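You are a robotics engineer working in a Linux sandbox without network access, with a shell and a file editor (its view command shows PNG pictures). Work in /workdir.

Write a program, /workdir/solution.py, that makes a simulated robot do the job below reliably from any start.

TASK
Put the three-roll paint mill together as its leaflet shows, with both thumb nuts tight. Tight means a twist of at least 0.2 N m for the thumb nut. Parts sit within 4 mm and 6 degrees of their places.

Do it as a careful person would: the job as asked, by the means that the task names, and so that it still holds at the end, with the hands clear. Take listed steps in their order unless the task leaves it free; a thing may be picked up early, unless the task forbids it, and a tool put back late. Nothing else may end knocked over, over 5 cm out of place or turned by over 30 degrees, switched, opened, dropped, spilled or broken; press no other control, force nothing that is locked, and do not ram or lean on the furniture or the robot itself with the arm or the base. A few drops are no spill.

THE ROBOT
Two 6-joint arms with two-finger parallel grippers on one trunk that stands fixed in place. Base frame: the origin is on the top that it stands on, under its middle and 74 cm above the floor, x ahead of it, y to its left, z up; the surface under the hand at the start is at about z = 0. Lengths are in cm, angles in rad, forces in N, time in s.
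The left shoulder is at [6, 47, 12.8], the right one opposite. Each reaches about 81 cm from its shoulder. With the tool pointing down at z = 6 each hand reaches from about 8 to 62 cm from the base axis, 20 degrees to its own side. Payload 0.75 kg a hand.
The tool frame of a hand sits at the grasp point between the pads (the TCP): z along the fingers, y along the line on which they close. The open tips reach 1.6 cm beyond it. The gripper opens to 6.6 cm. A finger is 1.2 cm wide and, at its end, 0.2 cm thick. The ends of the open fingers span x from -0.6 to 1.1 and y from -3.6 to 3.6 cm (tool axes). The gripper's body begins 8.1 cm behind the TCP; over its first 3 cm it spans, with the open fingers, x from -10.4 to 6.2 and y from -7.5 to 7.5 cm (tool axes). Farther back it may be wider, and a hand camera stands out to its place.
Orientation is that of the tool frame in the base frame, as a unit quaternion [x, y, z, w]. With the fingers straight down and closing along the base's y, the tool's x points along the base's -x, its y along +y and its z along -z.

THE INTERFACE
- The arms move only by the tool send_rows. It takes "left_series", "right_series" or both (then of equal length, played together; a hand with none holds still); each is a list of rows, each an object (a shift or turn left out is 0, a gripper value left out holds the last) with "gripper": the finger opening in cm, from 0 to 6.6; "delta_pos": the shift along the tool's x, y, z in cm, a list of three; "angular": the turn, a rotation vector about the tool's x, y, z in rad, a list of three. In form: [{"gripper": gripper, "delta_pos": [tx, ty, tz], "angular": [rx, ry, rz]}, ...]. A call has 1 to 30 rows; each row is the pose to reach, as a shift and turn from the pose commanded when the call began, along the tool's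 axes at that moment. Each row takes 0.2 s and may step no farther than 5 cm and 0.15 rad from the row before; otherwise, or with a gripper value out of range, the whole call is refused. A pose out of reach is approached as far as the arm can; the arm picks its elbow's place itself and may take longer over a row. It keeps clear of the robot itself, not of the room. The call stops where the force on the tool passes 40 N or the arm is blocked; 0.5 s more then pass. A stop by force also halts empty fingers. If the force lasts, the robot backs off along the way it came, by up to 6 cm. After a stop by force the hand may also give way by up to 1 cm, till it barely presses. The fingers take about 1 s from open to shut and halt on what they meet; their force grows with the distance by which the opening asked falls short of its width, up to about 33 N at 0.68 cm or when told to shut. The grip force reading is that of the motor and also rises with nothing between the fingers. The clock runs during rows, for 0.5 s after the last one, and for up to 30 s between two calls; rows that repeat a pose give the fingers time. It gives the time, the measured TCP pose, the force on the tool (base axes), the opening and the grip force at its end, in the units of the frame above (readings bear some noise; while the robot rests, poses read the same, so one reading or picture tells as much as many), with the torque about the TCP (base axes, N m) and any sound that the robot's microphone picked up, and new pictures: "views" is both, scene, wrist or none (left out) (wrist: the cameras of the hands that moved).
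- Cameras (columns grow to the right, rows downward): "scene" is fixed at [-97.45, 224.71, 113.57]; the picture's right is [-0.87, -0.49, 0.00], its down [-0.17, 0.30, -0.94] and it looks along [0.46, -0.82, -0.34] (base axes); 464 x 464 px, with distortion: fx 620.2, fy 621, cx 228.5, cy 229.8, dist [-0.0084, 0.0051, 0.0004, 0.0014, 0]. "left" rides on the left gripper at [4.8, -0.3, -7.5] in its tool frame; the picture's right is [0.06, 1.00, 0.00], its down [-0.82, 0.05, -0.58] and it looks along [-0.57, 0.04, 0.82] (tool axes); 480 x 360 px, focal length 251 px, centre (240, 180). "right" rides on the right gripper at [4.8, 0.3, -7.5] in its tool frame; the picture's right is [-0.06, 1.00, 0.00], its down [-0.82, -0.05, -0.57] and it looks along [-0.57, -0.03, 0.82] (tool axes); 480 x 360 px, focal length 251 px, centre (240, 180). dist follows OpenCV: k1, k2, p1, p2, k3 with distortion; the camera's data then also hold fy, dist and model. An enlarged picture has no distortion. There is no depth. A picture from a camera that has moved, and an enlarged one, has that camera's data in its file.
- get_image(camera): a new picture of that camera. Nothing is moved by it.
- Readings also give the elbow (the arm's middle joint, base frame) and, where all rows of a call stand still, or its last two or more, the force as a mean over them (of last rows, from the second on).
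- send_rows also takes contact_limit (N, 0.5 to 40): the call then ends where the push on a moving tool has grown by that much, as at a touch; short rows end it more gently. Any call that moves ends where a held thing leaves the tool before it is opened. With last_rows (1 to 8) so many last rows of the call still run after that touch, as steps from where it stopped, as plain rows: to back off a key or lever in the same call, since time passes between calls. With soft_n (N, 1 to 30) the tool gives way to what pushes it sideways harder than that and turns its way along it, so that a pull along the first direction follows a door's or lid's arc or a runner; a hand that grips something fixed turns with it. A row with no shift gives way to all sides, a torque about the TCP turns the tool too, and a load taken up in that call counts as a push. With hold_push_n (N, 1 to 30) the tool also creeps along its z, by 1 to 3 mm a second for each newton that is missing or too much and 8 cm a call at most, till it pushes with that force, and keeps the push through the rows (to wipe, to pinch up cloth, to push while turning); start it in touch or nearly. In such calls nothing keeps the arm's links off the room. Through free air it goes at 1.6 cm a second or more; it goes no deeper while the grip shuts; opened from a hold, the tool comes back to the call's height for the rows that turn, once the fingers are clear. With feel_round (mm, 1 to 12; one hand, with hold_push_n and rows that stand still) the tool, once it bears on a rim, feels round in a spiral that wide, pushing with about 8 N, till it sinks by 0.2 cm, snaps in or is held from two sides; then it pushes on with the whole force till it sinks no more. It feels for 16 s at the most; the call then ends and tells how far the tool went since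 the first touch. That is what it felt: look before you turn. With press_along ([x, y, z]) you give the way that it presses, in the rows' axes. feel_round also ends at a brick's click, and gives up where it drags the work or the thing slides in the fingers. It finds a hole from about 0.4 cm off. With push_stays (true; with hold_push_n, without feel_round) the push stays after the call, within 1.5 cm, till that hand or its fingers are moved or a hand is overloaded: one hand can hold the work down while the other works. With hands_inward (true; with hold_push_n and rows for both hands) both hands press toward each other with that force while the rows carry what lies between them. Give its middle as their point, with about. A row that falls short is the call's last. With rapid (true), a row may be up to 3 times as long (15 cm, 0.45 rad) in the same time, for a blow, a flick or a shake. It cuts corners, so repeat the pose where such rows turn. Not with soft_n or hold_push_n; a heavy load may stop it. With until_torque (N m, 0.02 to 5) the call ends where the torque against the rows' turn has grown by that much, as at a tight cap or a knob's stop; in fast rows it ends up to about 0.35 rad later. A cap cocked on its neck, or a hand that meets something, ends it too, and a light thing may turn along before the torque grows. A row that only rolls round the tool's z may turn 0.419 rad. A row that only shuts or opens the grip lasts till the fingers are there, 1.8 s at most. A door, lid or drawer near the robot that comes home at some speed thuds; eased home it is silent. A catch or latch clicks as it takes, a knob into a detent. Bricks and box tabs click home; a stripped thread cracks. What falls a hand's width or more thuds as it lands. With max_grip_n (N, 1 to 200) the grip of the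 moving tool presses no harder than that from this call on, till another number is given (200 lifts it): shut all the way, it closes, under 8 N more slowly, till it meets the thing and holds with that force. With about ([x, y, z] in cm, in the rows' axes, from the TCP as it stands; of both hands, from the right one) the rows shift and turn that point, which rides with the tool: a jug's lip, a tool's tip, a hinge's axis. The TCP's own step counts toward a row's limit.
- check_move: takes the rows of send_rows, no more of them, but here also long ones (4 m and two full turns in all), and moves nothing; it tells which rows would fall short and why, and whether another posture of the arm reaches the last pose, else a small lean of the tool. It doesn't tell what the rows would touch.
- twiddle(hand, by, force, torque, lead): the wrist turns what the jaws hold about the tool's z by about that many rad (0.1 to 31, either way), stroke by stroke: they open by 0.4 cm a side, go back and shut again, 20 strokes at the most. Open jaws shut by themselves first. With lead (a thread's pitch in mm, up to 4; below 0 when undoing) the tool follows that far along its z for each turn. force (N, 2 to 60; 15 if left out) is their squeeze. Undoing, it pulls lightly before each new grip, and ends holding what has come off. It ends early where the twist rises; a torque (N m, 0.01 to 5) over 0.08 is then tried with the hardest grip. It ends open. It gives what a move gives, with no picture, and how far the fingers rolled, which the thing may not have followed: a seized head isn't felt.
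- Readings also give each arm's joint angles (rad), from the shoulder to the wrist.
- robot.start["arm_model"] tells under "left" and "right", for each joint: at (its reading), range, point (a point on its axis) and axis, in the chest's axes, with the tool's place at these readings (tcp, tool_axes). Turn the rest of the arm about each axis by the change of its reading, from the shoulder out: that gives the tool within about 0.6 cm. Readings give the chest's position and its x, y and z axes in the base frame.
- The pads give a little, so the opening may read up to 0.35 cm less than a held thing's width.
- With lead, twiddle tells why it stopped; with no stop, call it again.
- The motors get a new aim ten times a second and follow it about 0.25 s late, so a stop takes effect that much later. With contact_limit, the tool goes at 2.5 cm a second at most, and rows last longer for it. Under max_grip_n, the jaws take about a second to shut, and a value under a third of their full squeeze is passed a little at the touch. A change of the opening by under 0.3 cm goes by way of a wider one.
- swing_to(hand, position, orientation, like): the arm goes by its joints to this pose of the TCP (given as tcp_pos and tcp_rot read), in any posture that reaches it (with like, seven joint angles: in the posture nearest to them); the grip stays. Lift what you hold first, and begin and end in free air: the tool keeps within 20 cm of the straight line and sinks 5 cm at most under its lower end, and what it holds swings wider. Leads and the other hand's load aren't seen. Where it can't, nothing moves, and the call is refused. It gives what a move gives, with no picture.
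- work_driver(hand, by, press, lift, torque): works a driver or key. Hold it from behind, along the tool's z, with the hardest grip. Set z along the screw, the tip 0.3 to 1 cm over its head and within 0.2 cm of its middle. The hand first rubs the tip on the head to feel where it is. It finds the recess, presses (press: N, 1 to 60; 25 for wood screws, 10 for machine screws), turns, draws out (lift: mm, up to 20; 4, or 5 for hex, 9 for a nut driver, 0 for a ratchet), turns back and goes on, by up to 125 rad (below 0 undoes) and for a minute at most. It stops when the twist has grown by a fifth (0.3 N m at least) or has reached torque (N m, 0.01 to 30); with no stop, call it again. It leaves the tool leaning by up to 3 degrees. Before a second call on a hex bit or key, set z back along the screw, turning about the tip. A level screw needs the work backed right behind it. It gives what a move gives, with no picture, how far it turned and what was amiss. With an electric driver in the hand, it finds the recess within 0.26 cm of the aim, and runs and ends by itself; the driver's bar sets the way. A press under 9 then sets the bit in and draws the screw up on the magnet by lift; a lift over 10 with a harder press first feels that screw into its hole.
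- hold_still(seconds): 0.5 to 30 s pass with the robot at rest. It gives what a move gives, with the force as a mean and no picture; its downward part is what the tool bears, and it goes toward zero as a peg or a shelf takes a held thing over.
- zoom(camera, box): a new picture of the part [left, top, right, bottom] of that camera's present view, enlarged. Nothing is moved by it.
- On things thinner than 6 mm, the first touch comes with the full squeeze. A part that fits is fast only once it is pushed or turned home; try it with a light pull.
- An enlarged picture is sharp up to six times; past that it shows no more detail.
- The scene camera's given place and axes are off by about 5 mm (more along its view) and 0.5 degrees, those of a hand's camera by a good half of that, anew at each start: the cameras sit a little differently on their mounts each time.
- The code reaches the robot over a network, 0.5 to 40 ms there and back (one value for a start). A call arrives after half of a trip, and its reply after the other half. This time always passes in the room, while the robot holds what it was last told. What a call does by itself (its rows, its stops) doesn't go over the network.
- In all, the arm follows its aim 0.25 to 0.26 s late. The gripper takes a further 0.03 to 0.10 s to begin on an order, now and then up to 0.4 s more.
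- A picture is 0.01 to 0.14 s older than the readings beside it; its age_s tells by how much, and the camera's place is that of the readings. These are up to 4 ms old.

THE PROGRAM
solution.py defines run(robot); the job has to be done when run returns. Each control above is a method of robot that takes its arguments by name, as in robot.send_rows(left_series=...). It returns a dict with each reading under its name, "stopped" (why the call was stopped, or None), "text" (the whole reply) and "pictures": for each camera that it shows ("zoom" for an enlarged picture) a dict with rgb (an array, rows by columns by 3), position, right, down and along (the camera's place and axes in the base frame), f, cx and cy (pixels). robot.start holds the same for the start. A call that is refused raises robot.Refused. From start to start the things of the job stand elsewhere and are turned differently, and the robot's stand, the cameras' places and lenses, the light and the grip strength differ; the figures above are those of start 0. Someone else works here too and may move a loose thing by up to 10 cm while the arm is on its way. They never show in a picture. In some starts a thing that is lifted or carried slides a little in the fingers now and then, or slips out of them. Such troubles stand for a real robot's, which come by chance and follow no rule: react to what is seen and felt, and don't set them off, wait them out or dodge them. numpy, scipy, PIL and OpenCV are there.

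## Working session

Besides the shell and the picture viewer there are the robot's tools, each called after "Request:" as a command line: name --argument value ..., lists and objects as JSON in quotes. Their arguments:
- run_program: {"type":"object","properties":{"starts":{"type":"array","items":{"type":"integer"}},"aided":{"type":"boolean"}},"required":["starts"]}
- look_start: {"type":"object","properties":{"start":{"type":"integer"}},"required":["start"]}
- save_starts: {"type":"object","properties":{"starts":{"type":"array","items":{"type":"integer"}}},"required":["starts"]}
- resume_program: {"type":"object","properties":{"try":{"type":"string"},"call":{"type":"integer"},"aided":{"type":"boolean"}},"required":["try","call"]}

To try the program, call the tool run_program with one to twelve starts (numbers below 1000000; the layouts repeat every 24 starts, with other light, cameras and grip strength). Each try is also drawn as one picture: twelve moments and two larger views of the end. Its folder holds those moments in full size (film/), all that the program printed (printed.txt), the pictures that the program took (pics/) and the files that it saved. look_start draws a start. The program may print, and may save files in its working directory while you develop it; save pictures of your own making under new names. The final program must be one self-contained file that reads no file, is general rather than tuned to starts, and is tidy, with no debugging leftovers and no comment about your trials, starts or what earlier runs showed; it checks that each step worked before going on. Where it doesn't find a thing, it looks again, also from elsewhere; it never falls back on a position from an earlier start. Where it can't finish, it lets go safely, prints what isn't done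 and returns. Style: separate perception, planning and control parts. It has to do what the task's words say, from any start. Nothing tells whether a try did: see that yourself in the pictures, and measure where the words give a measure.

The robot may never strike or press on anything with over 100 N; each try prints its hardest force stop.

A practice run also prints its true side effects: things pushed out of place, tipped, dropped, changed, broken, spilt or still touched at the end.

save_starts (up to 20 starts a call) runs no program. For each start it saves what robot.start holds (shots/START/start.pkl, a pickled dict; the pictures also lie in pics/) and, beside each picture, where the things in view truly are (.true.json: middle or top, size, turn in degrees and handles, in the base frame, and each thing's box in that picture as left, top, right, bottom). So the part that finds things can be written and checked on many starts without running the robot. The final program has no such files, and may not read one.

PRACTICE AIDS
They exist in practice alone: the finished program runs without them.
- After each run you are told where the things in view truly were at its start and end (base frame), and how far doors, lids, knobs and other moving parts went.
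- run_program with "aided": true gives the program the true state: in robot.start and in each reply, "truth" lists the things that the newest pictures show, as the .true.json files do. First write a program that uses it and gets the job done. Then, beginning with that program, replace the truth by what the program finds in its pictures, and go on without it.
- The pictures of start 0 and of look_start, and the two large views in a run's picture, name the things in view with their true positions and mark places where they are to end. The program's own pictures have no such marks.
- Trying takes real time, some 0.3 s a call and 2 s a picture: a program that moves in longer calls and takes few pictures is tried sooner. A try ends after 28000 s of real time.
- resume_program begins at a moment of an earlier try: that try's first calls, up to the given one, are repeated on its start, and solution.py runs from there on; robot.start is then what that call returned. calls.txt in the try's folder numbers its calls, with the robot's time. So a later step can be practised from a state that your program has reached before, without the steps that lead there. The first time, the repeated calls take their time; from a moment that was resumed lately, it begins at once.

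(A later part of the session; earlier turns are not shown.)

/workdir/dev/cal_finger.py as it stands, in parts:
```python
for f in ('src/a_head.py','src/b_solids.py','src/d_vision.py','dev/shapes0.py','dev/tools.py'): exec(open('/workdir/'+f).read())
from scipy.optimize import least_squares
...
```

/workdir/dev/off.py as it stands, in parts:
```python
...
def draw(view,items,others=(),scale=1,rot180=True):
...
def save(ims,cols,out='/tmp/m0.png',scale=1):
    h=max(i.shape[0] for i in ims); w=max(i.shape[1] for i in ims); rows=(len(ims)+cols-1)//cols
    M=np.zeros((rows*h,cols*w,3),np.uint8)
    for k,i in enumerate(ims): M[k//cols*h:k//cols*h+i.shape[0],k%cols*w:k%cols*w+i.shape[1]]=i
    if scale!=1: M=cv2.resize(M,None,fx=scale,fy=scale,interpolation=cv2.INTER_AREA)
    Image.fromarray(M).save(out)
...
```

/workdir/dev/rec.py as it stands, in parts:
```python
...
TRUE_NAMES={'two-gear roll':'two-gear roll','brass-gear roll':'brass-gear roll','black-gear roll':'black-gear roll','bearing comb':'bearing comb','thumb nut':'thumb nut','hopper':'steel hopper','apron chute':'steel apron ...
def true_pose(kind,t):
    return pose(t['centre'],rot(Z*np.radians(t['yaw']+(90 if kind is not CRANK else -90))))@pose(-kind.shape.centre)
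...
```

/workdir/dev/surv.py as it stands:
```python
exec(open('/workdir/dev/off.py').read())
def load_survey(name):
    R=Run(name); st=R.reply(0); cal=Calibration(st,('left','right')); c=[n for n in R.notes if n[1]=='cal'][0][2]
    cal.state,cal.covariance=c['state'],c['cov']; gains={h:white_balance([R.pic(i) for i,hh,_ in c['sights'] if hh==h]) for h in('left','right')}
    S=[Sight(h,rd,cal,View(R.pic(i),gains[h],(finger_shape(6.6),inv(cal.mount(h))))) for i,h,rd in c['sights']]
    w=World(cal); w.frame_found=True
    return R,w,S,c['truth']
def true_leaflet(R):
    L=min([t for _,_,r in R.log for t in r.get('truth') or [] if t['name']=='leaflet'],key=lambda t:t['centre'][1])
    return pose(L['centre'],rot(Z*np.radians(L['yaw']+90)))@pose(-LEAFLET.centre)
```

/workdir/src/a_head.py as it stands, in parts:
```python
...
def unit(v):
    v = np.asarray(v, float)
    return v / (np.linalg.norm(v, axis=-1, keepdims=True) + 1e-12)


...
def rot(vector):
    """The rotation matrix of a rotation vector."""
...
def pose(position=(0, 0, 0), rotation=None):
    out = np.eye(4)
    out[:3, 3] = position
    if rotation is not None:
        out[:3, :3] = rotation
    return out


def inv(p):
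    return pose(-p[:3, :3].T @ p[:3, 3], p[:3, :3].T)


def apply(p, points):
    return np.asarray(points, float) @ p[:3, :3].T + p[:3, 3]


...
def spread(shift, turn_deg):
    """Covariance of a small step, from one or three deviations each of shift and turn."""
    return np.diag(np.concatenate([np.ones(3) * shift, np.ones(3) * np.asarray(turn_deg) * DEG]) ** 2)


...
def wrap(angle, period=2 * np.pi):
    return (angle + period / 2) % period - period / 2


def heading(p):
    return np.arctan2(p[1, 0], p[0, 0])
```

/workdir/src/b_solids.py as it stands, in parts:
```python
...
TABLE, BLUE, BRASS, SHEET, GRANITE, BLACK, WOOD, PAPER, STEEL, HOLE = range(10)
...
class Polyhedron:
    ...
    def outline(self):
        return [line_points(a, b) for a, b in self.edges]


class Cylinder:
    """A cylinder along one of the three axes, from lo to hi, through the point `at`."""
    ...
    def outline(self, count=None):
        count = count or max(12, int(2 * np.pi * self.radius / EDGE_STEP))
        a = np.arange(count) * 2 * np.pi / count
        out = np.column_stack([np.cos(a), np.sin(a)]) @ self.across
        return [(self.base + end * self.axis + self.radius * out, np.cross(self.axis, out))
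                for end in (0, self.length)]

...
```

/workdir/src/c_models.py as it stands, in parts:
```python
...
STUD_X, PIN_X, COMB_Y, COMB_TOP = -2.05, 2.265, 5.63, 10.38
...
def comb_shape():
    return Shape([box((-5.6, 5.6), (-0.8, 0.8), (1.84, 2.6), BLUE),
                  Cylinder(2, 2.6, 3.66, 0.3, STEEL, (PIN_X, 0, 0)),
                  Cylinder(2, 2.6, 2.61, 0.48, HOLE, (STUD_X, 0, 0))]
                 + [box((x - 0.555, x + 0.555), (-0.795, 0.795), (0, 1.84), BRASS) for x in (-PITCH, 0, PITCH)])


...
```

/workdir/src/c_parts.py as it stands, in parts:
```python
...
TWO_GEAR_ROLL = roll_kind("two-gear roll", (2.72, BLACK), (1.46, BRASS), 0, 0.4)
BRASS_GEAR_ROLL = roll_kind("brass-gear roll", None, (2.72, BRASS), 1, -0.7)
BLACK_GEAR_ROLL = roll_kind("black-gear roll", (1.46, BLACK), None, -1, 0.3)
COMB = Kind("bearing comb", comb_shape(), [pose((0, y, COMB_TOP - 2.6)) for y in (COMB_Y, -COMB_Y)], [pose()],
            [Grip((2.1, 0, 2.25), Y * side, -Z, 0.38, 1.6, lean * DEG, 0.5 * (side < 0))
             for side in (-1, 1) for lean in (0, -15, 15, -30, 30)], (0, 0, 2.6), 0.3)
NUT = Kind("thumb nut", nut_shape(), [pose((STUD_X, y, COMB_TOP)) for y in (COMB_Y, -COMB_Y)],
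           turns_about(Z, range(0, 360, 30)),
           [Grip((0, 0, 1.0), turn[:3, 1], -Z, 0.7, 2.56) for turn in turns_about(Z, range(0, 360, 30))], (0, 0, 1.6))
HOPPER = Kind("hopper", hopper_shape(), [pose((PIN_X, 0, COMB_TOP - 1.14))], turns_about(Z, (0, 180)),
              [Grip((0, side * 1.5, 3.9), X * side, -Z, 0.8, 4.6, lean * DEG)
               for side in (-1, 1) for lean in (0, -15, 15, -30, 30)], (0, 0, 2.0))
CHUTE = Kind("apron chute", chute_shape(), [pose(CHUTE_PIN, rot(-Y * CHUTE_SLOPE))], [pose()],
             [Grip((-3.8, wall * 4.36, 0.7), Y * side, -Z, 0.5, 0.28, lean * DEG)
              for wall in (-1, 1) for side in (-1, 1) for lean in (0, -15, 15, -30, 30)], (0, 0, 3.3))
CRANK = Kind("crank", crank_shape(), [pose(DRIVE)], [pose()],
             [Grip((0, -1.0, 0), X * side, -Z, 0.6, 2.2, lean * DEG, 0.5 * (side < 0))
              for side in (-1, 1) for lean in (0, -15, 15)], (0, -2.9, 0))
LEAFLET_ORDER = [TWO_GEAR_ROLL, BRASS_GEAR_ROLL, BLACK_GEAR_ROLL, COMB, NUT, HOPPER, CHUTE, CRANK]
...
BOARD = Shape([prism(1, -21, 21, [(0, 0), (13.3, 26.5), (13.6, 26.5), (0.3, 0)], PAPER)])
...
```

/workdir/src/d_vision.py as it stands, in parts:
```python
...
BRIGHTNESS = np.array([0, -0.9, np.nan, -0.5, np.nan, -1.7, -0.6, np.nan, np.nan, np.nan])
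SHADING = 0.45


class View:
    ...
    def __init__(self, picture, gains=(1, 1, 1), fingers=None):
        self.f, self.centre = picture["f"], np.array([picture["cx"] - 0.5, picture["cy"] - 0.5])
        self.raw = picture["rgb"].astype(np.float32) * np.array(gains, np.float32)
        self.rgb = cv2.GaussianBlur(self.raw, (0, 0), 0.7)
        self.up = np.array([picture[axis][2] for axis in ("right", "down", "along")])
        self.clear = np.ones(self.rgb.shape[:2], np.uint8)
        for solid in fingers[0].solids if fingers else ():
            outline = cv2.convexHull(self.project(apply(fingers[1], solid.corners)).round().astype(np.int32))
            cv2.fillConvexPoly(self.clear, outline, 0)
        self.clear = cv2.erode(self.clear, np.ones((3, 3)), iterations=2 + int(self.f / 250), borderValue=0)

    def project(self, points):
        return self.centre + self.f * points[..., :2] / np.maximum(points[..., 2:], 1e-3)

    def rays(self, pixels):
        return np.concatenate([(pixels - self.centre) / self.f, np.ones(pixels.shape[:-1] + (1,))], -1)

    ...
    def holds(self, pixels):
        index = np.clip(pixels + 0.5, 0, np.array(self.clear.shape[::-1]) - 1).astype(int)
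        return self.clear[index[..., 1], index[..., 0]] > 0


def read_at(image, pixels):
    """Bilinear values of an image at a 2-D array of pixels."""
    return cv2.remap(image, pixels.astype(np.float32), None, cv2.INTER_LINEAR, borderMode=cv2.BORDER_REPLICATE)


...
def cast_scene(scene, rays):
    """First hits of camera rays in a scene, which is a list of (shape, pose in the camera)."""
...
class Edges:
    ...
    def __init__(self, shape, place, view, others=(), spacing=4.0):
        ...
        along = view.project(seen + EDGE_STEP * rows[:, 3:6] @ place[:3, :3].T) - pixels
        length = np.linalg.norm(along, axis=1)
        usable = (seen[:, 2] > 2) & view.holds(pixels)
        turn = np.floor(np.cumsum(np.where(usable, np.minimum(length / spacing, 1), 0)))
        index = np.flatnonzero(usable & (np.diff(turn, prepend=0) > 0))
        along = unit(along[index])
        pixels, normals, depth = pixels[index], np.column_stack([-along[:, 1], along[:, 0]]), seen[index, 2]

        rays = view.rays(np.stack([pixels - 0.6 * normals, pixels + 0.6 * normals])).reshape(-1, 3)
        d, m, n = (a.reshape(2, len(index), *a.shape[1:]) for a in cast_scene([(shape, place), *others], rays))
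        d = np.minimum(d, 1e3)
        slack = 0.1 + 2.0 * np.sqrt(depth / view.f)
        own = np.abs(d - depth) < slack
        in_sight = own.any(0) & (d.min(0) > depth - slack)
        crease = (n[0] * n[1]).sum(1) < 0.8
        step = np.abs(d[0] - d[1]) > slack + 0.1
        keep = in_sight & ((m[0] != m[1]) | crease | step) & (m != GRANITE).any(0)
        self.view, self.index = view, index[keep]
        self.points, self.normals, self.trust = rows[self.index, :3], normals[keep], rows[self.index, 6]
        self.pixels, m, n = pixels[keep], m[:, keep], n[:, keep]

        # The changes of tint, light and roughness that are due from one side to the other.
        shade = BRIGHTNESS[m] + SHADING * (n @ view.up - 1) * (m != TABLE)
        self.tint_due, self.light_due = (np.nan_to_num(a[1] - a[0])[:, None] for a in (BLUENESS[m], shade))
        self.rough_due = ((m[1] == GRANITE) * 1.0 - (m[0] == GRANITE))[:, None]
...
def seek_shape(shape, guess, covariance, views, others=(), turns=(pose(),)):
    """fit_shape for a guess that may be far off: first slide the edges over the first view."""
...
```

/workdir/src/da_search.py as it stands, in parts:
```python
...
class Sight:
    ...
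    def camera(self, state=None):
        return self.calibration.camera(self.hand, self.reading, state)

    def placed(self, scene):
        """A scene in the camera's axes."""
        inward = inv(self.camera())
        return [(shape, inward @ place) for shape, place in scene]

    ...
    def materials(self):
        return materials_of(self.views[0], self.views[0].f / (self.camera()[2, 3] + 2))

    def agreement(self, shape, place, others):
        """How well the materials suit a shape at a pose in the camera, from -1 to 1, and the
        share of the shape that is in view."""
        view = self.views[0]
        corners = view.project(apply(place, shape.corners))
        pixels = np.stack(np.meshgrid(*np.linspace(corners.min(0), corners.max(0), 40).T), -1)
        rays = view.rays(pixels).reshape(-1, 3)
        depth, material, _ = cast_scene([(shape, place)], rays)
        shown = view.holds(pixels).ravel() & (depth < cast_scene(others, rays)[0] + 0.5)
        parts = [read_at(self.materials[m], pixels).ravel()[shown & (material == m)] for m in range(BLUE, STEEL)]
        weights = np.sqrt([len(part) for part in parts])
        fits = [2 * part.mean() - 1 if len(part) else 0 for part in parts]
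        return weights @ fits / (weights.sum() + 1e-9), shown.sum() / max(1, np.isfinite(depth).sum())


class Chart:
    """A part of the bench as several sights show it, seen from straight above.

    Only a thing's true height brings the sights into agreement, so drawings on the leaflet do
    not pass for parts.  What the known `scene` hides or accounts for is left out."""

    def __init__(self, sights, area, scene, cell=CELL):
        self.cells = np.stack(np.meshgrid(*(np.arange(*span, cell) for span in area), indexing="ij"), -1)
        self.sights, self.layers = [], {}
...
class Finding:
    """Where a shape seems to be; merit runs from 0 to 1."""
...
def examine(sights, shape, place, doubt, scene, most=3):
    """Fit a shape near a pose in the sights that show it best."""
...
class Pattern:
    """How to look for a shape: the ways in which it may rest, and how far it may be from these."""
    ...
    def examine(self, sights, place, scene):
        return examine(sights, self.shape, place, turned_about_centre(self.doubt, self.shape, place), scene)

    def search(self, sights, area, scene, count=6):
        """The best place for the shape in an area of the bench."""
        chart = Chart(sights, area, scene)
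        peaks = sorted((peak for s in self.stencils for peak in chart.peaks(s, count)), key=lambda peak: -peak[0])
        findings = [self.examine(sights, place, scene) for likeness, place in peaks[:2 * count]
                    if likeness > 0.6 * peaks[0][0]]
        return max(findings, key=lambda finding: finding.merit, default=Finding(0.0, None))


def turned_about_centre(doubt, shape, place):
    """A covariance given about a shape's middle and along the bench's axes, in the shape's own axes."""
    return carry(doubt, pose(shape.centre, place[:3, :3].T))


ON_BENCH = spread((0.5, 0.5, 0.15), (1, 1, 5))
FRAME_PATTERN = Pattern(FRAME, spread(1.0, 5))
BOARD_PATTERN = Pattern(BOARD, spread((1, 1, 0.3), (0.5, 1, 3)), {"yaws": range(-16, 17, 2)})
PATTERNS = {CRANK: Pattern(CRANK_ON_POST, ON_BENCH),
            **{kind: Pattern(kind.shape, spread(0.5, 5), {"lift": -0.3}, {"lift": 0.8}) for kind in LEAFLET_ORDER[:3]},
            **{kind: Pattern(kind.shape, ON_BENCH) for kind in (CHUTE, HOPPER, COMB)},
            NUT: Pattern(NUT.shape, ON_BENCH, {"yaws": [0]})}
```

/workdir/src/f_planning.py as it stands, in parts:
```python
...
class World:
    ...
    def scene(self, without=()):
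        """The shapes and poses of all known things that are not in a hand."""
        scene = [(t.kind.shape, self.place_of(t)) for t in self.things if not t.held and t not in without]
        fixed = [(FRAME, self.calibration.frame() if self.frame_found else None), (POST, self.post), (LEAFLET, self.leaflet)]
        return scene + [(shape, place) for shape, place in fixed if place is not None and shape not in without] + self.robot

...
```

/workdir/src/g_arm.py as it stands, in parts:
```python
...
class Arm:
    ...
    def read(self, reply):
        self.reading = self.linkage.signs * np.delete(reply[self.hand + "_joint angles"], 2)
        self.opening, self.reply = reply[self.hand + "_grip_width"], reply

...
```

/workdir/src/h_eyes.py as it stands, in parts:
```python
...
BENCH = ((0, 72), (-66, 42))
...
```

View /tmp/m0.png

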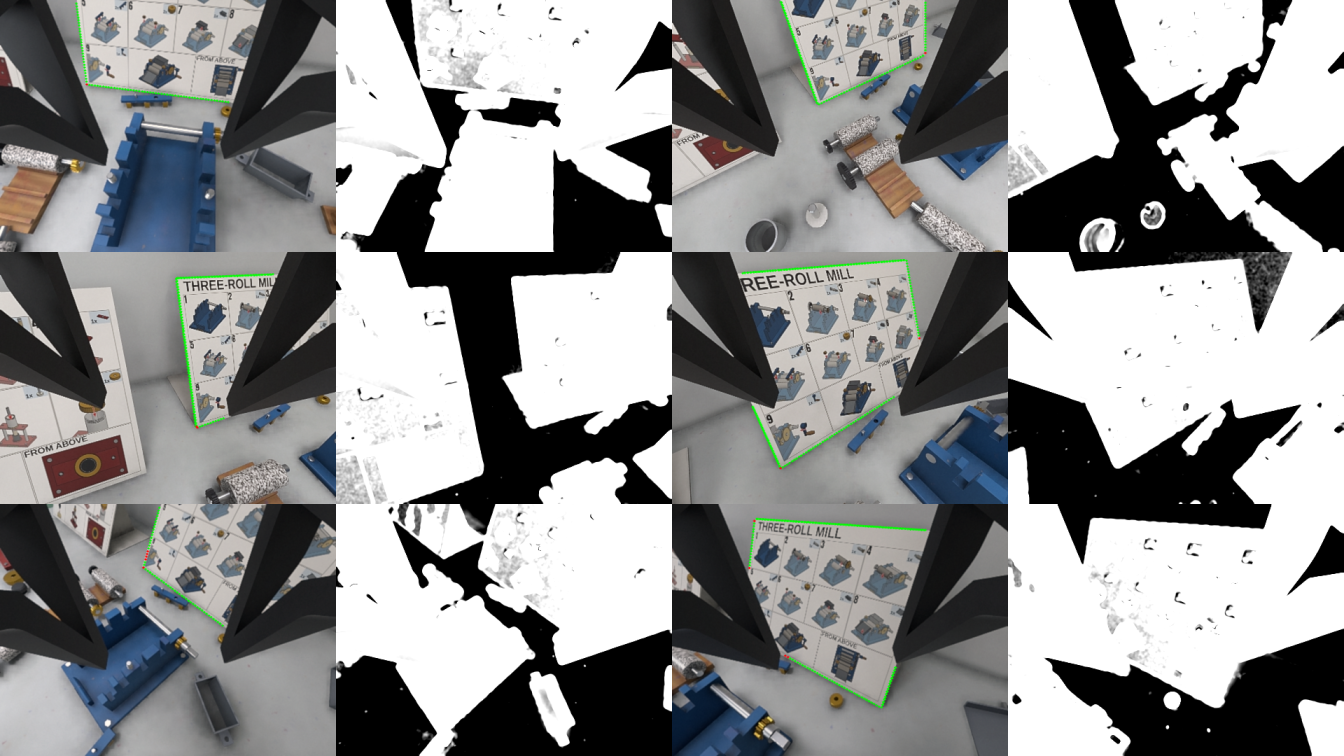

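```bash
cd /workdir; cat > /tmp/t4.py <<'E'
exec(open('/workdir/dev/surv.py').read())
P=Pattern(BOARD, spread((2, 2, 0.3), (0.5, 1, 5)), *({"yaws": [y]} for y in (-6,0,6)))
for n in sys.argv[1:]:
    R,w,S,T=load_survey('025_start'+n); t0=time.time(); scene=w.scene(); true=true_leaflet(R)
    f=P.search(S,((40,85),(-66,42)),scene,1); o=''
    for k in range(3):
        o+='%.2f %s %.0f | '%(f.merit,(f.place[:3,3]-true[:3,3]).round(1),np.degrees(heading(f.place)-heading(true)))
        f=P.examine(S,pose(f.place[:3,3]*[1,1,0],rot(Z*heading(f.place))),scene)
    print(n,o,'%.0fs'%(time.time()-t0))
E
python3 /tmp/t4.py 0 1 2 3 4 5 9 10 14 15 16 19
cat > /tmp/t6.py <<'E'
exec(open('/workdir/dev/surv.py').read())
ims=[]
for n in sys.argv[1:]:
    R,w,S,T=load_survey('025_start'+n); w.leaflet=true_leaflet(R); scene=w.scene()
    for k in (COMB,NUT):
      for t in T[TRUE_NAMES[k.name]]:
        true=true_pose(k,t); rows=[]
        for s in S:
            p=inv(s.camera())@true; c=apply(p,k.shape.centre)
            if c[2]<5 or not s.views[0].holds(s.views[0].project(apply(p,k.shape.corners))).mean()>0.8: continue
            sh=s.agreement(k.shape,p,s.placed(scene))[1]; rows.append((sh**2*max(0.1,-unit(c)@s.camera()[2,:3])/np.linalg.norm(c),s,p))
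        o=''
        for _,s,p in sorted(rows,key=lambda r:-r[0])[:3]:
            f=seek_shape(k.shape,p,turned_about_centre(ON_BENCH,k.shape,true),s.views,s.placed(scene)); a=s.agreement(k.shape,f.place,s.placed(scene))
            o+='s%.2f a%.2f n%d | '%(f.score,a[0],f.count)
            v=s.views[0]; px=v.project(apply(f.place,k.shape.centre)); im=draw(v,[(k.shape,f.place)],s.placed(scene),3,False)
            m=np.dstack([s.materials[BRASS],s.materials[WOOD],s.materials[BLUE]]); m=cv2.resize((m*255).astype(np.uint8),None,fx=3,fy=3)
            if k is COMB and len(ims)<24: ims+=[cv2.getRectSubPix(x,(240,240),tuple(map(float,px*3))) for x in (im,m)]
        print(n,k.name,o)
save(ims,6)
E
python3 /tmp/t6.py 0 9 16
```

```text
0 0.44 [ 1.2 -0.7 -0.4] 3 | 0.66 [ 0.1 -0.5  0.2] 0 | 0.68 [-0.  -0.5  0.3] -0 |  2s
1 0.70 [-0.7 -0.1 -0. ] -1 | 0.71 [-0.7 -0.1  0. ] -1 | 0.71 [-0.7 -0.1  0. ] -1 |  2s
2 0.84 [1.2 0.8 0.3] 2 | 0.75 [ 1.2  0.9 -0.1] 2 | 0.75 [ 1.2  0.9 -0.1] 2 |  1s
3 0.89 [-0.   0.5  0.3] -0 | 0.89 [-0.   0.5  0.3] -0 | 0.89 [-0.   0.5  0.3] -0 |  2s
4 0.66 [0.5 0.6 0. ] 3 | 0.89 [0.4 0.7 0.3] 1 | 0.93 [0.5 0.6 0.4] 1 |  2s
5 0.62 [ 0.2 -0.3  0.2] 3 | 0.91 [0.5 0.3 0.2] 1 | 0.93 [0.5 0.3 0.3] 0 |  2s
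9 0.92 [-0.5  0.1  0.3] -0 | 0.93 [-0.5  0.1  0.3] -0 | 0.93 [-0.5  0.1  0.3] -0 |  2s
10 0.88 [-0.3  0.3  0.2] -2 | 0.96 [-0.6  0.3  0.5] -1 | 0.96 [-0.6  0.2  0.4] -1 |  2s
14 0.96 [-0.2  0.4  0.5] 0 | 0.96 [-0.2  0.4  0.5] 0 | 0.96 [-0.2  0.4  0.5] 0 |  2s
15 0.97 [-0.1  0.1  0.4] 0 | 0.97 [-0.1  0.1  0.4] 0 | 0.97 [-0.1  0.1  0.4] 0 |  2s
16 0.95 [-0.2 -0.6  0.4] -1 | 0.95 [-0.2 -0.6  0.4] -1 | 0.95 [-0.2 -0.6  0.4] -1 |  1s
19 0.92 [-0.4 -0.4  0.7] -0 | 0.91 [-0.4 -0.4  0.7] -0 | 0.91 [-0.4 -0.4  0.7] -0 |  2s
0 bearing comb s0.49 a0.13 n97 | s0.97 a0.75 n89 | s0.70 a0.34 n92 | 
0 bearing comb s0.88 a0.66 n139 | s0.53 a0.29 n90 | s0.74 a0.55 n124 | 
0 thumb nut s0.83 a0.66 n46 | s0.86 a0.55 n26 | s0.80 a0.59 n29 | 
0 thumb nut s0.86 a0.79 n38 | s0.22 a-0.34 n35 | s0.74 a0.78 n26 | 
9 bearing comb s0.39 a0.10 n110 | s0.58 a0.42 n152 | s0.86 a0.63 n122 | 
9 bearing comb s0.46 a0.23 n126 | s0.54 a0.14 n58 | s0.69 a0.27 n86 | 
9 thumb nut s0.67 a0.79 n28 | s0.64 a0.25 n19 | s0.51 a0.16 n18 | 
9 thumb nut s0.74 a0.68 n46 | s0.80 a0.59 n33 | s0.80 a0.77 n47 | 
16 bearing comb s0.47 a0.18 n109 | s0.76 a0.55 n101 | s0.83 a0.66 n137 | 
16 bearing comb s0.47 a0.23 n110 | s0.42 a0.19 n101 | s0.83 a0.63 n164 | 
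16 thumb nut s0.74 a0.85 n32 | s0.71 a0.84 n35 | s0.77 a0.83 n40 | 
16 thumb nut s0.84 a0.66 n33 | s0.83 a0.65 n40 | s0.79 a0.70 n32 | 
```

View /tmp/m0.png

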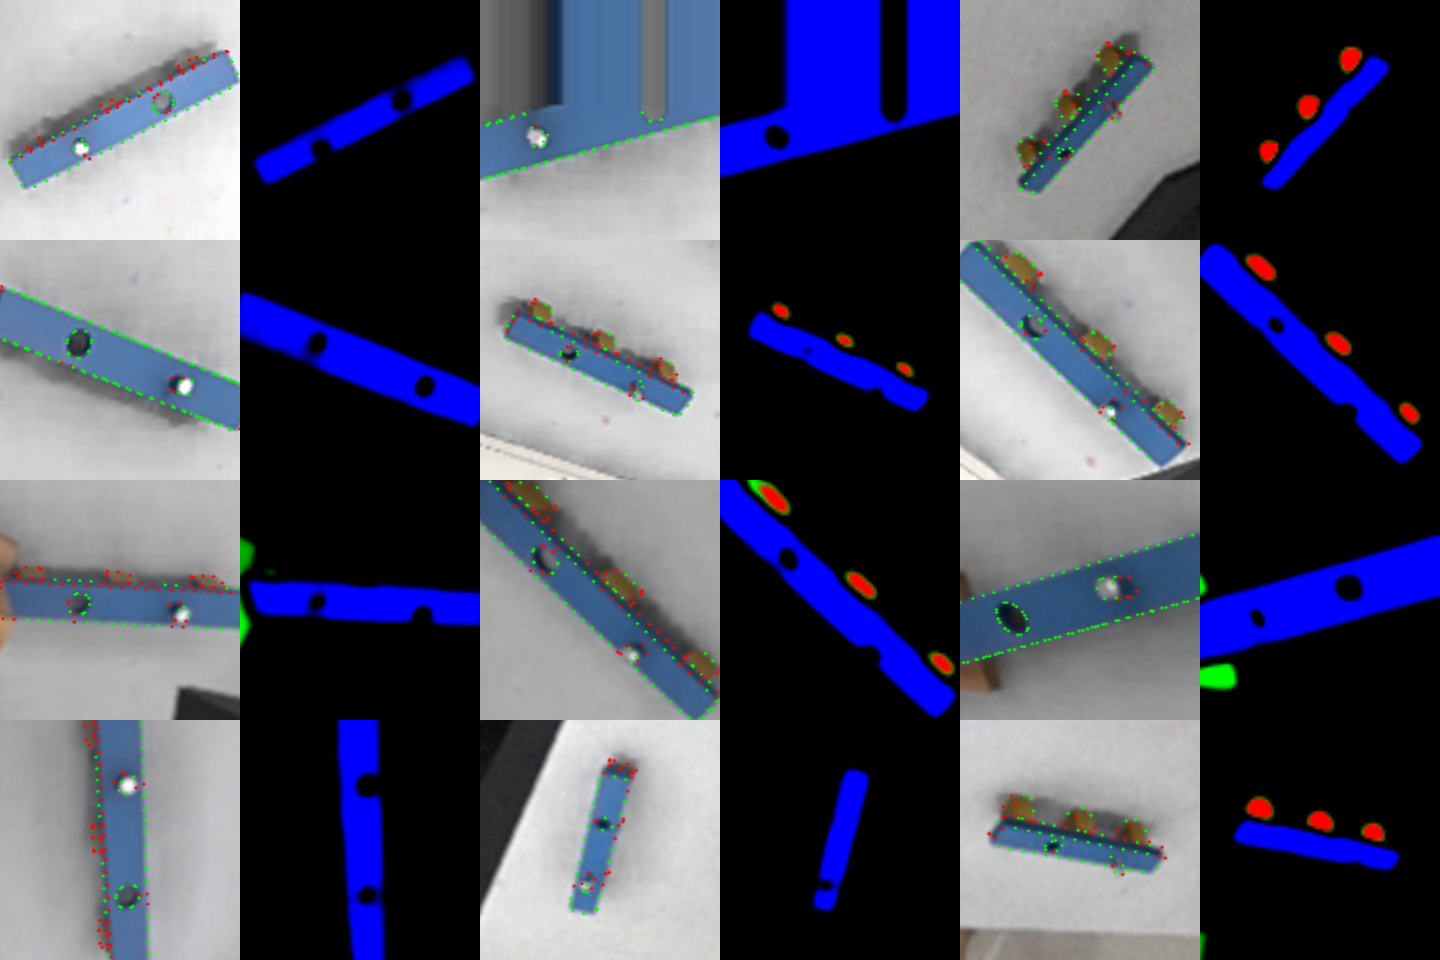

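```bash
cd /workdir; python3 - <<'E'
p='src/d_vision.py'; s=open(p).read()
old=s[s.index("        rays = view.rays(np.stack([pixels - 0.6"):s.index("        slack = 0.1 + 2.0")]
new='''        rays = view.rays(pixels + np.array([-0.6, 0.6, -2.2, 2.2])[:, None, None] * normals).reshape(-1, 3)
        d, m, n = (a.reshape(4, len(index), *a.shape[1:]) for a in cast_scene([(shape, place), *others], rays))
        broad = (m[:2] == m[2:]).all(0)
        d, m, n = np.minimum(d[:2], 1e3), m[:2], n[:2]
'''
s=s.replace(old,new).replace("keep = in_sight & ((m[0]","keep = in_sight & broad & ((m[0]")
open(p,'w').write(s)
p='src/da_search.py'; s=open(p).read()
old=s[s.index("        parts = [read_at(self.materials"):s.index("        weights = np.sqrt([len(part)")]
new='''        steps = np.clip(np.round(1.5 * 40 / (np.ptp(corners, axis=0)[::-1] + 1)), 0, 4).astype(int)
        material = material.reshape(40, 40)
        inner = ndimage.minimum_filter(material, 2 * steps + 1) == ndimage.maximum_filter(material, 2 * steps + 1)
        parts = [read_at(self.materials[m], pixels)[shown.reshape(40, 40) & inner & (material == m)]
                 for m in range(BLUE, STEEL)]
'''
s=s.replace(old,new)
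s=s.replace('''        return max(findings, key=lambda finding: finding.merit, default=Finding(0.0, None))
''','''        best = max(findings, key=lambda finding: finding.merit, default=Finding(0.0, None))
        return max([best, self.examine(sights, best.place, scene)], key=lambda finding: finding.merit) if findings else best
''')
s=s.replace('''Pattern(BOARD, spread((1, 1, 0.3), (0.5, 1, 3)), {"yaws": range(-16, 17, 2)})''','''Pattern(BOARD, spread((2, 2, 0.3), (0.5, 1, 5)), *({"yaws": [yaw]} for yaw in (-7, 0, 7)))''')
open(p,'w').write(s)
p='src/c_models.py'; s=open(p).read()
s=s.replace("Cylinder(2, 2.6, 3.66, 0.3, STEEL, (PIN_X, 0, 0)),","Cylinder(2, 2.6, 3.66, 0.3, STEEL, (PIN_X, 0, 0), 2.0),").replace("Cylinder(2, 2.6, 2.61, 0.48, HOLE, (STUD_X, 0, 0))]","Cylinder(2, 2.6, 2.61, 0.48, HOLE, (STUD_X, 0, 0), 2.0)]")
open(p,'w').write(s)
E
cat > /tmp/t3.py <<'E'
exec(open('/workdir/dev/surv.py').read())
for n in sys.argv[1:]:
    R,w,S,T=load_survey('025_start'+n); t0=time.time()
    f=BOARD_PATTERN.search(S,((40,85),(-66,42)),w.scene(),1); w.leaflet=f.place; scene=w.scene(); o='%s L%.2f'%(n,f.merit)
    for k in (CRANK,TWO_GEAR_ROLL,BRASS_GEAR_ROLL,BLACK_GEAR_ROLL,CHUTE,HOPPER,COMB,COMB,NUT,NUT):
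        f=PATTERNS[k].search(S,BENCH,scene)
        tr=[true_pose(k,x) for x in T[TRUE_NAMES[k.name]]]; p=f.place
        if p is None: o+=' %s NONE'%k.name; continue
        per=2*np.pi if k not in(NUT,HOPPER) else np.pi if k is HOPPER else 1e-3
        e=min([(np.linalg.norm((apply(p,k.shape.centre)-apply(q,k.shape.centre))[:2]),(apply(p,k.shape.centre)-apply(q,k.shape.centre))[2],np.degrees(wrap(heading(p)-heading(q),per))) for q in tr])
        o+=' %s%.2f'%(k.name[:2] if 'roll' not in k.name else k.name[:3],f.merit)+('(!%.1f %.1f %.0f)'%e if e[0]>1.5 or abs(e[1])>0.7 or abs(e[2])>6 else ''); scene.append((PATTERNS[k].shape,p))
    o+=' || '+' '.join('%.2f'%PATTERNS[k].search(S,BENCH,scene).merit for k in (BLACK_GEAR_ROLL,CHUTE,HOPPER,COMB,NUT))
    print(o,'%.0fs'%(time.time()-t0),flush=True)
E
(python3 /tmp/t3.py 0 1 2 3 4 5 > /tmp/o1 2>&1 &  python3 /tmp/t3.py 9 10 14 15 16 19 > /tmp/o2 2>&1; wait); cat /tmp/o1 /tmp/o2
```

```text
0 L0.65 cr0.55 two0.62 bra0.55 bla0.60 ap0.79 ho0.72 be0.76 be0.74 th0.85 th0.58 || 0.00 0.00 0.00 0.00 0.31 20s
1 L0.73 cr0.61 two0.44 bra0.26 bla0.32 ap0.74 ho0.56 be0.71 be0.50 th0.82 th0.42 || 0.00 0.00 0.00 0.00 0.21 19s
2 L0.80 cr0.65(!1.6 0.1 1) two0.61 bra0.61 bla0.52 ap0.80 ho0.64 be0.61(!1.8 -0.1 2) be0.57(!2.2 -0.0 1) th0.82(!1.5 -0.1 -0) th0.77 || 0.01 0.00 0.00 0.00 0.35 20s
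3 L0.92 cr0.65 two0.65 bra0.59 bla0.33 ap0.76 ho0.60 be0.75 be0.74 th0.76 th0.76 || 0.00 0.00 0.00 0.00 0.32 21s
4 L0.85 cr0.66 two0.65 bra0.45(!1.4 0.9 -5) bla0.52 ap0.73 ho0.70 be0.77 be0.62 th0.62 th0.49 || 0.05 0.00 0.00 0.00 0.39 21s
5 L0.78 cr0.64 two0.67 bra0.63 bla0.63 ap0.67 ho0.69 be0.73 be0.69 th0.83 th0.79 || 0.00 0.00 0.00 0.00 0.23 22s
9 L0.92 cr0.58 two0.37(!0.6 -0.9 1) bra0.50 bla0.44(!0.4 -1.4 1) ap0.69 ho0.69 be0.61 be0.64 th0.83 th0.73 || 0.00 0.00 0.00 0.00 0.31 20s
10 L0.97 cr0.63 two0.48 bra0.67 bla0.39 ap0.86 ho0.57 be0.63 be0.61 th0.82 th0.68 || 0.00 0.00 0.00 0.00 0.26 20s
14 L0.97 cr0.59 two0.51 bra0.48 bla0.50 ap0.80 ho0.58 be0.73 be0.62 th0.87 th0.80 || 0.00 0.00 0.00 0.00 0.23 20s
15 L0.98 cr0.64 two0.57 bra0.55 bla0.42 ap0.84 ho0.62 be0.70 be0.64 th0.81 th0.71 || 0.00 0.00 0.00 0.00 0.46 22s
16 L0.97 cr0.62 two0.65 bra0.56 bla0.64 ap0.84 ho0.64 be0.69 be0.56 th0.84 th0.82 || 0.00 0.00 0.00 0.00 0.26 21s
19 L0.95 cr0.62 two0.50 bra0.66 bla0.43 ap0.79 ho0.63 be0.77 be0.47 th0.82 th0.79 || 0.00 0.00 0.00 0.00 0.23 22s
```

```bash
cd /workdir; cat > /tmp/t7.py <<'E'
exec(open('/workdir/dev/surv.py').read())
ims=[]
for n in sys.argv[1:]:
    R,w,S,T=load_survey('025_start'+n); w.leaflet=true_leaflet(R); scene=w.scene()
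    for k in (CRANK,TWO_GEAR_ROLL,BRASS_GEAR_ROLL,BLACK_GEAR_ROLL,CHUTE,HOPPER,COMB,COMB,NUT,NUT,NUT):
        f=PATTERNS[k].search(S,BENCH,scene)
        if (k is NUT and f.merit<0.6) or ('roll' in k.name and f.merit<0.46):
            true=f.place; rows=[]
            for s in S:
                p=inv(s.camera())@true; c=apply(p,k.shape.centre)
                if c[2]<5 or not s.views[0].holds(s.views[0].project(apply(p,k.shape.corners))).mean()>0.3: continue
                sh=s.agreement(k.shape,p,s.placed(scene))[1]; rows.append((sh**2*max(0.1,-unit(c)@s.camera()[2,:3])/np.linalg.norm(c),s,p))
            for _,s,p in sorted(rows,key=lambda r:-r[0])[:3]:
                g=seek_shape(k.shape,p,turned_about_centre(PATTERNS[k].doubt,k.shape,true),s.views,s.placed(scene)); a=s.agreement(k.shape,g.place,s.placed(scene))
                v=s.views[0]; sc=3 if k is NUT else 1.5; px=v.project(apply(g.place,k.shape.centre)); im=draw(v,[(k.shape,g.place)],s.placed(scene),sc,False)
                im=cv2.getRectSubPix(im,(220,220),tuple(map(float,px*sc))); cv2.putText(im,'%s %.2f s%.2f a%.2f'%(n,f.merit,g.score,a[0]),(2,14),0,0.5,(255,0,255),2); ims.append(im)
        scene.append((PATTERNS[k].shape,f.place))
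save(ims,6)
E
python3 /tmp/t7.py 1 4 15
```

```text
(no output)
```

View /tmp/m0.png

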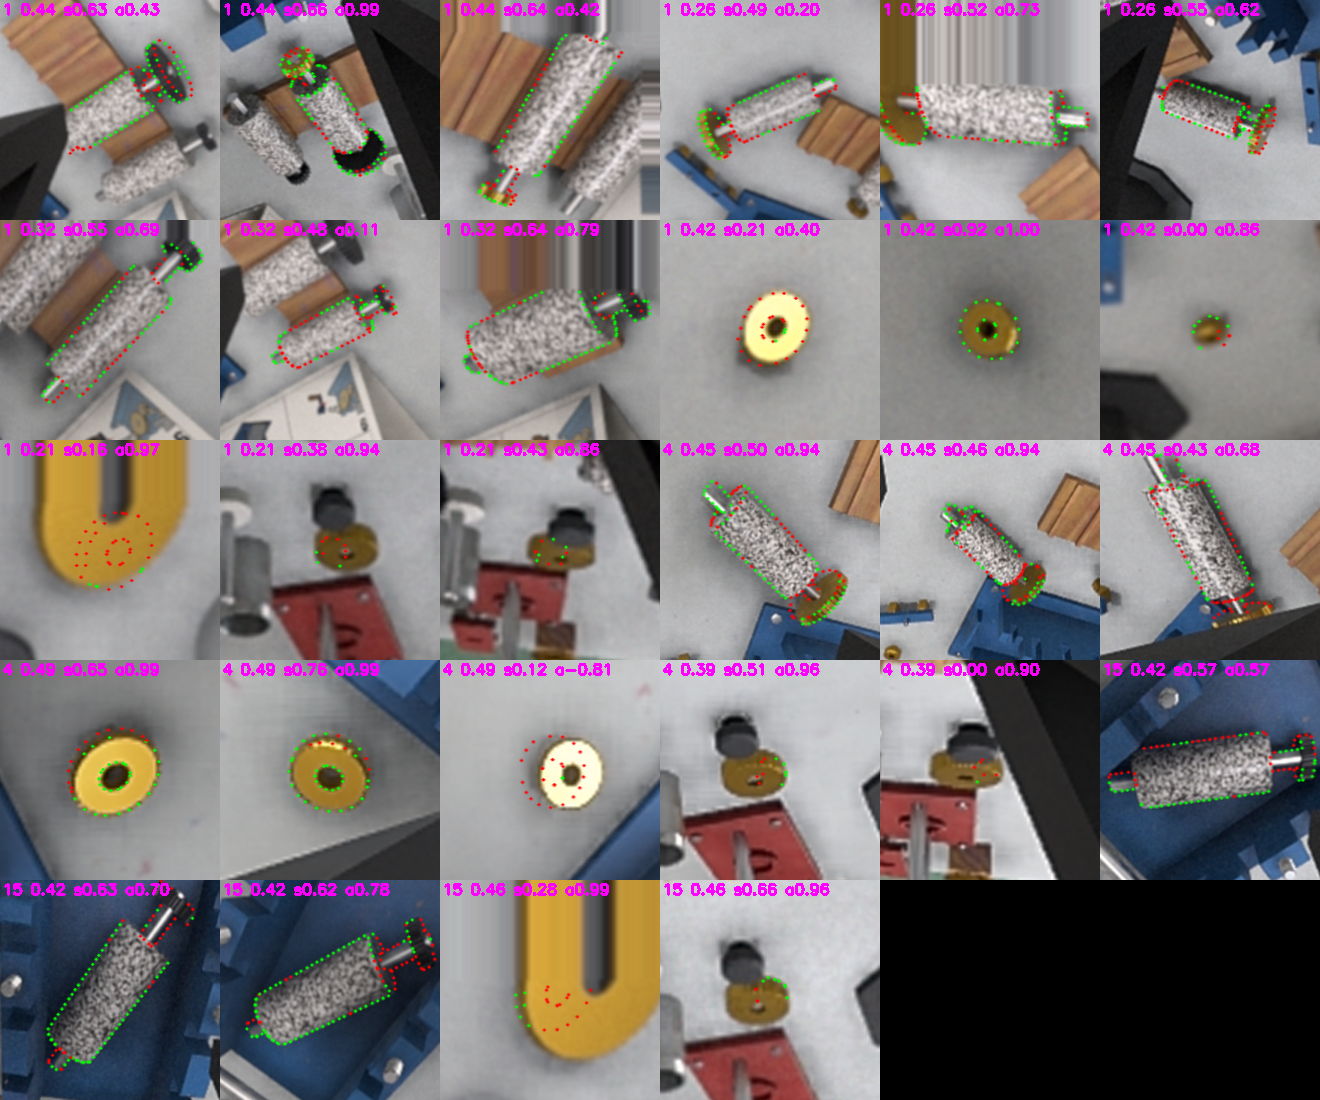

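```bash
cd /workdir; python3 - <<'E'
p='src/d_vision.py'; s=open(p).read()
s=s.replace('''        self.rgb = cv2.GaussianBlur(self.raw, (0, 0), 0.7)
''','''        glare = (picture["rgb"][..., :2].min(2) > 248) & (picture["rgb"][..., 2] < 248)
        self.raw[glare & (self.raw[..., 2] < 0.95 * self.raw[..., 1])] = GLARING_BRASS
        self.rgb = cv2.GaussianBlur(self.raw, (0, 0), 0.7)
''').replace("SHADING = 0.45\n","SHADING = 0.45\nGLARING_BRASS = (250, 205, 70)  # stands in where a highlight has bleached brass to a pale yellow\n")
open(p,'w').write(s)
p='src/da_search.py'; s=open(p).read()
i=s.index("    def agreement("); j=s.index("class Chart:")
s=s[:i]+'''    def agreement(self, shape, place, others):
        """How well the materials suit a shape at a pose in the camera, from -1 to 1, and the
        share of the shape that is in view.  Its main material must not go on beyond its outline."""
        view = self.views[0]
        corners = view.project(apply(place, shape.corners))
        low, high = corners.min(0) - 7, corners.max(0) + 7
        pixels = np.stack(np.meshgrid(*np.linspace(low, high, 44).T), -1)
        rays = view.rays(pixels).reshape(-1, 3)
        depth, material = (a.reshape(44, 44) for a in cast_scene([(shape, place)], rays)[:2])
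        other_depth = cast_scene(others, rays)[0].reshape(44, 44)
        shown = view.holds(pixels) & (depth < other_depth + 0.5)
        size = 1 + 2 * np.round(66 / (high - low)[::-1]).astype(int)
        inner = ndimage.minimum_filter(material, size) == ndimage.maximum_filter(material, size)
        parts = [read_at(self.materials[m], pixels)[shown & inner & (material == m)] for m in range(BLUE, STEEL)]
        weights = np.sqrt([len(part) for part in parts])
        fits = [2 * part.mean() - 1 if len(part) else 0 for part in parts]
        outside = view.holds(pixels) & inner & np.isinf(depth) & np.isinf(other_depth)
        outside &= ndimage.maximum_filter(np.isfinite(depth), 2 * size + 3)
        spill = read_at(self.materials[BLUE + weights.argmax()], pixels)[outside].sum() / (outside.sum() + 1)
        return weights @ fits / (weights.sum() + 1e-9) - 2 * max(0, spill - 0.1), shown.sum() / max(1, np.isfinite(depth).sum())


'''+s[j:]
open(p,'w').write(s)
E
cat > /tmp/t8.py <<'E'
exec(open('/workdir/dev/surv.py').read())
RO=LEAFLET_ORDER[:3]
for n in sys.argv[1:]:
    R,w,S,T=load_survey('025_start'+n); w.leaflet=true_leaflet(R); scene=w.scene(); o=n
    for k in RO:
        c=T[k.name][0]['centre']; area=((c[0]-10,c[0]+10),(c[1]-10,c[1]+10)); sc=scene+[(j.shape,true_pose(j,T[j.name][0])) for j in RO if j is not k]
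        o+=' | '+' '.join(('[%.2f]' if j is k else '%.2f')%PATTERNS[j].search(S,area,sc,2).merit for j in RO)
    print(o,flush=True)
E
(python3 /tmp/t3.py 0 1 2 3 4 5 > /tmp/o1 2>&1 &  python3 /tmp/t3.py 9 10 14 15 16 19 > /tmp/o2 2>&1; wait); cat /tmp/o1 /tmp/o2;  (python3 /tmp/t8.py 0 1 2 3 4 5 > /tmp/o1 2>&1 &  python3 /tmp/t8.py 9 10 14 15 16 19 > /tmp/o2 2>&1; wait); cat /tmp/o1 /tmp/o2
```

```text
0 L0.27 cr0.56 two0.63 bra0.57 bla0.56 ap0.79 ho0.72 be0.78 be0.75 th0.87 th0.82 || 0.00 0.00 0.00 0.00 0.13 20s
1 L0.28 cr0.65 two0.43 bra0.27 bla0.32 ap0.74 ho0.56 be0.74 be0.49 th0.83 th0.69 || 0.00 0.00 0.00 0.00 0.13 21s
2 L0.64 cr0.67(!1.6 0.1 1) two0.59 bra0.61 bla0.49 ap0.79 ho0.64 be0.62(!1.9 -0.1 2) be0.55(!2.2 -0.0 1) th0.82(!1.5 -0.1 -0) th0.77 || 0.02 0.00 0.00 0.00 0.19 20s
3 L0.57 cr0.67 two0.64 bra0.59 bla0.34 ap0.77 ho0.59 be0.74 be0.71 th0.77 th0.76 || 0.00 0.00 0.00 0.00 0.15 22s
4 L0.05 cr0.67 two0.64 bra0.47 bla0.53 ap0.73 ho0.70 be0.76 be0.62 th0.80 th0.74 || 0.05 0.00 0.00 0.00 0.28 23s
5 L0.02 cr0.66 two0.65 bra0.65 bla0.63 ap0.67 ho0.69 be0.72 be0.67 th0.84 th0.79 || 0.00 0.00 0.00 0.00 0.12 24s
9 L0.48 cr0.61 two0.37(!0.6 -0.9 1) bra0.50 bla0.38(!0.5 -1.5 -1) ap0.69 ho0.69 be0.62 be0.51 th0.85 th0.77 || 0.00 0.00 0.00 0.00 0.14 20s
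10 L0.42 cr0.65 two0.47 bra0.69 bla0.38 ap0.86 ho0.61 be0.66 be0.62 th0.82 th0.81 || 0.00 0.00 0.00 0.00 0.15 22s
14 L0.24 cr0.61 two0.54 bra0.48 bla0.48 ap0.80 ho0.60 be0.72 be0.62 th0.87 th0.85 || 0.00 0.00 0.00 0.00 0.16 20s
15 L0.33 cr0.66 two0.57(!0.2 -0.8 0) bra0.54 bla0.42 ap0.83 ho0.64 be0.70 be0.64 th0.83 th0.71 || 0.00 0.00 0.00 0.00 0.22 23s
16 L0.65 cr0.64 two0.65 bra0.55 bla0.66 ap0.84 ho0.64 be0.69 be0.57 th0.86 th0.83 || 0.00 0.00 0.00 0.00 0.18 24s
19 L0.72 cr0.64 two0.47(!0.7 0.7 -1) bra0.67 bla0.43 ap0.80 ho0.63 be0.77 be0.46 th0.83 th0.78 || 0.00 0.00 0.00 0.00 0.12 23s
0 | [0.64] 0.35 0.58 | 0.16 [0.55] 0.38 | 0.28 0.27 [0.55]
1 | [0.42] 0.24 0.35 | 0.08 [0.25] 0.11 | 0.06 0.10 [0.32]
2 | [0.59] 0.18 0.45 | 0.18 [0.60] 0.38 | 0.26 0.22 [0.47]
3 | [0.64] 0.33 0.59 | 0.18 [0.59] 0.34 | 0.02 0.07 [0.34]
4 | [0.65] 0.31 0.62 | 0.25 [0.45] 0.41 | 0.18 0.24 [0.49]
5 | [0.64] 0.32 0.56 | 0.18 [0.63] 0.36 | 0.30 0.24 [0.63]
9 | [0.41] 0.15 0.35 | 0.19 [0.45] 0.38 | 0.12 0.18 [0.38]
10 | [0.46] 0.29 0.39 | 0.19 [0.70] 0.47 | 0.06 0.11 [0.38]
14 | [0.57] 0.21 0.55 | 0.21 [0.45] 0.39 | 0.16 0.16 [0.50]
15 | [0.62] 0.42 0.54 | 0.15 [0.55] 0.45 | 0.14 0.09 [0.43]
16 | [0.64] 0.39 0.61 | 0.26 [0.62] 0.38 | 0.22 0.24 [0.65]
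19 | [0.45] 0.31 0.39 | 0.22 [0.65] 0.46 | 0.14 0.14 [0.42]
```

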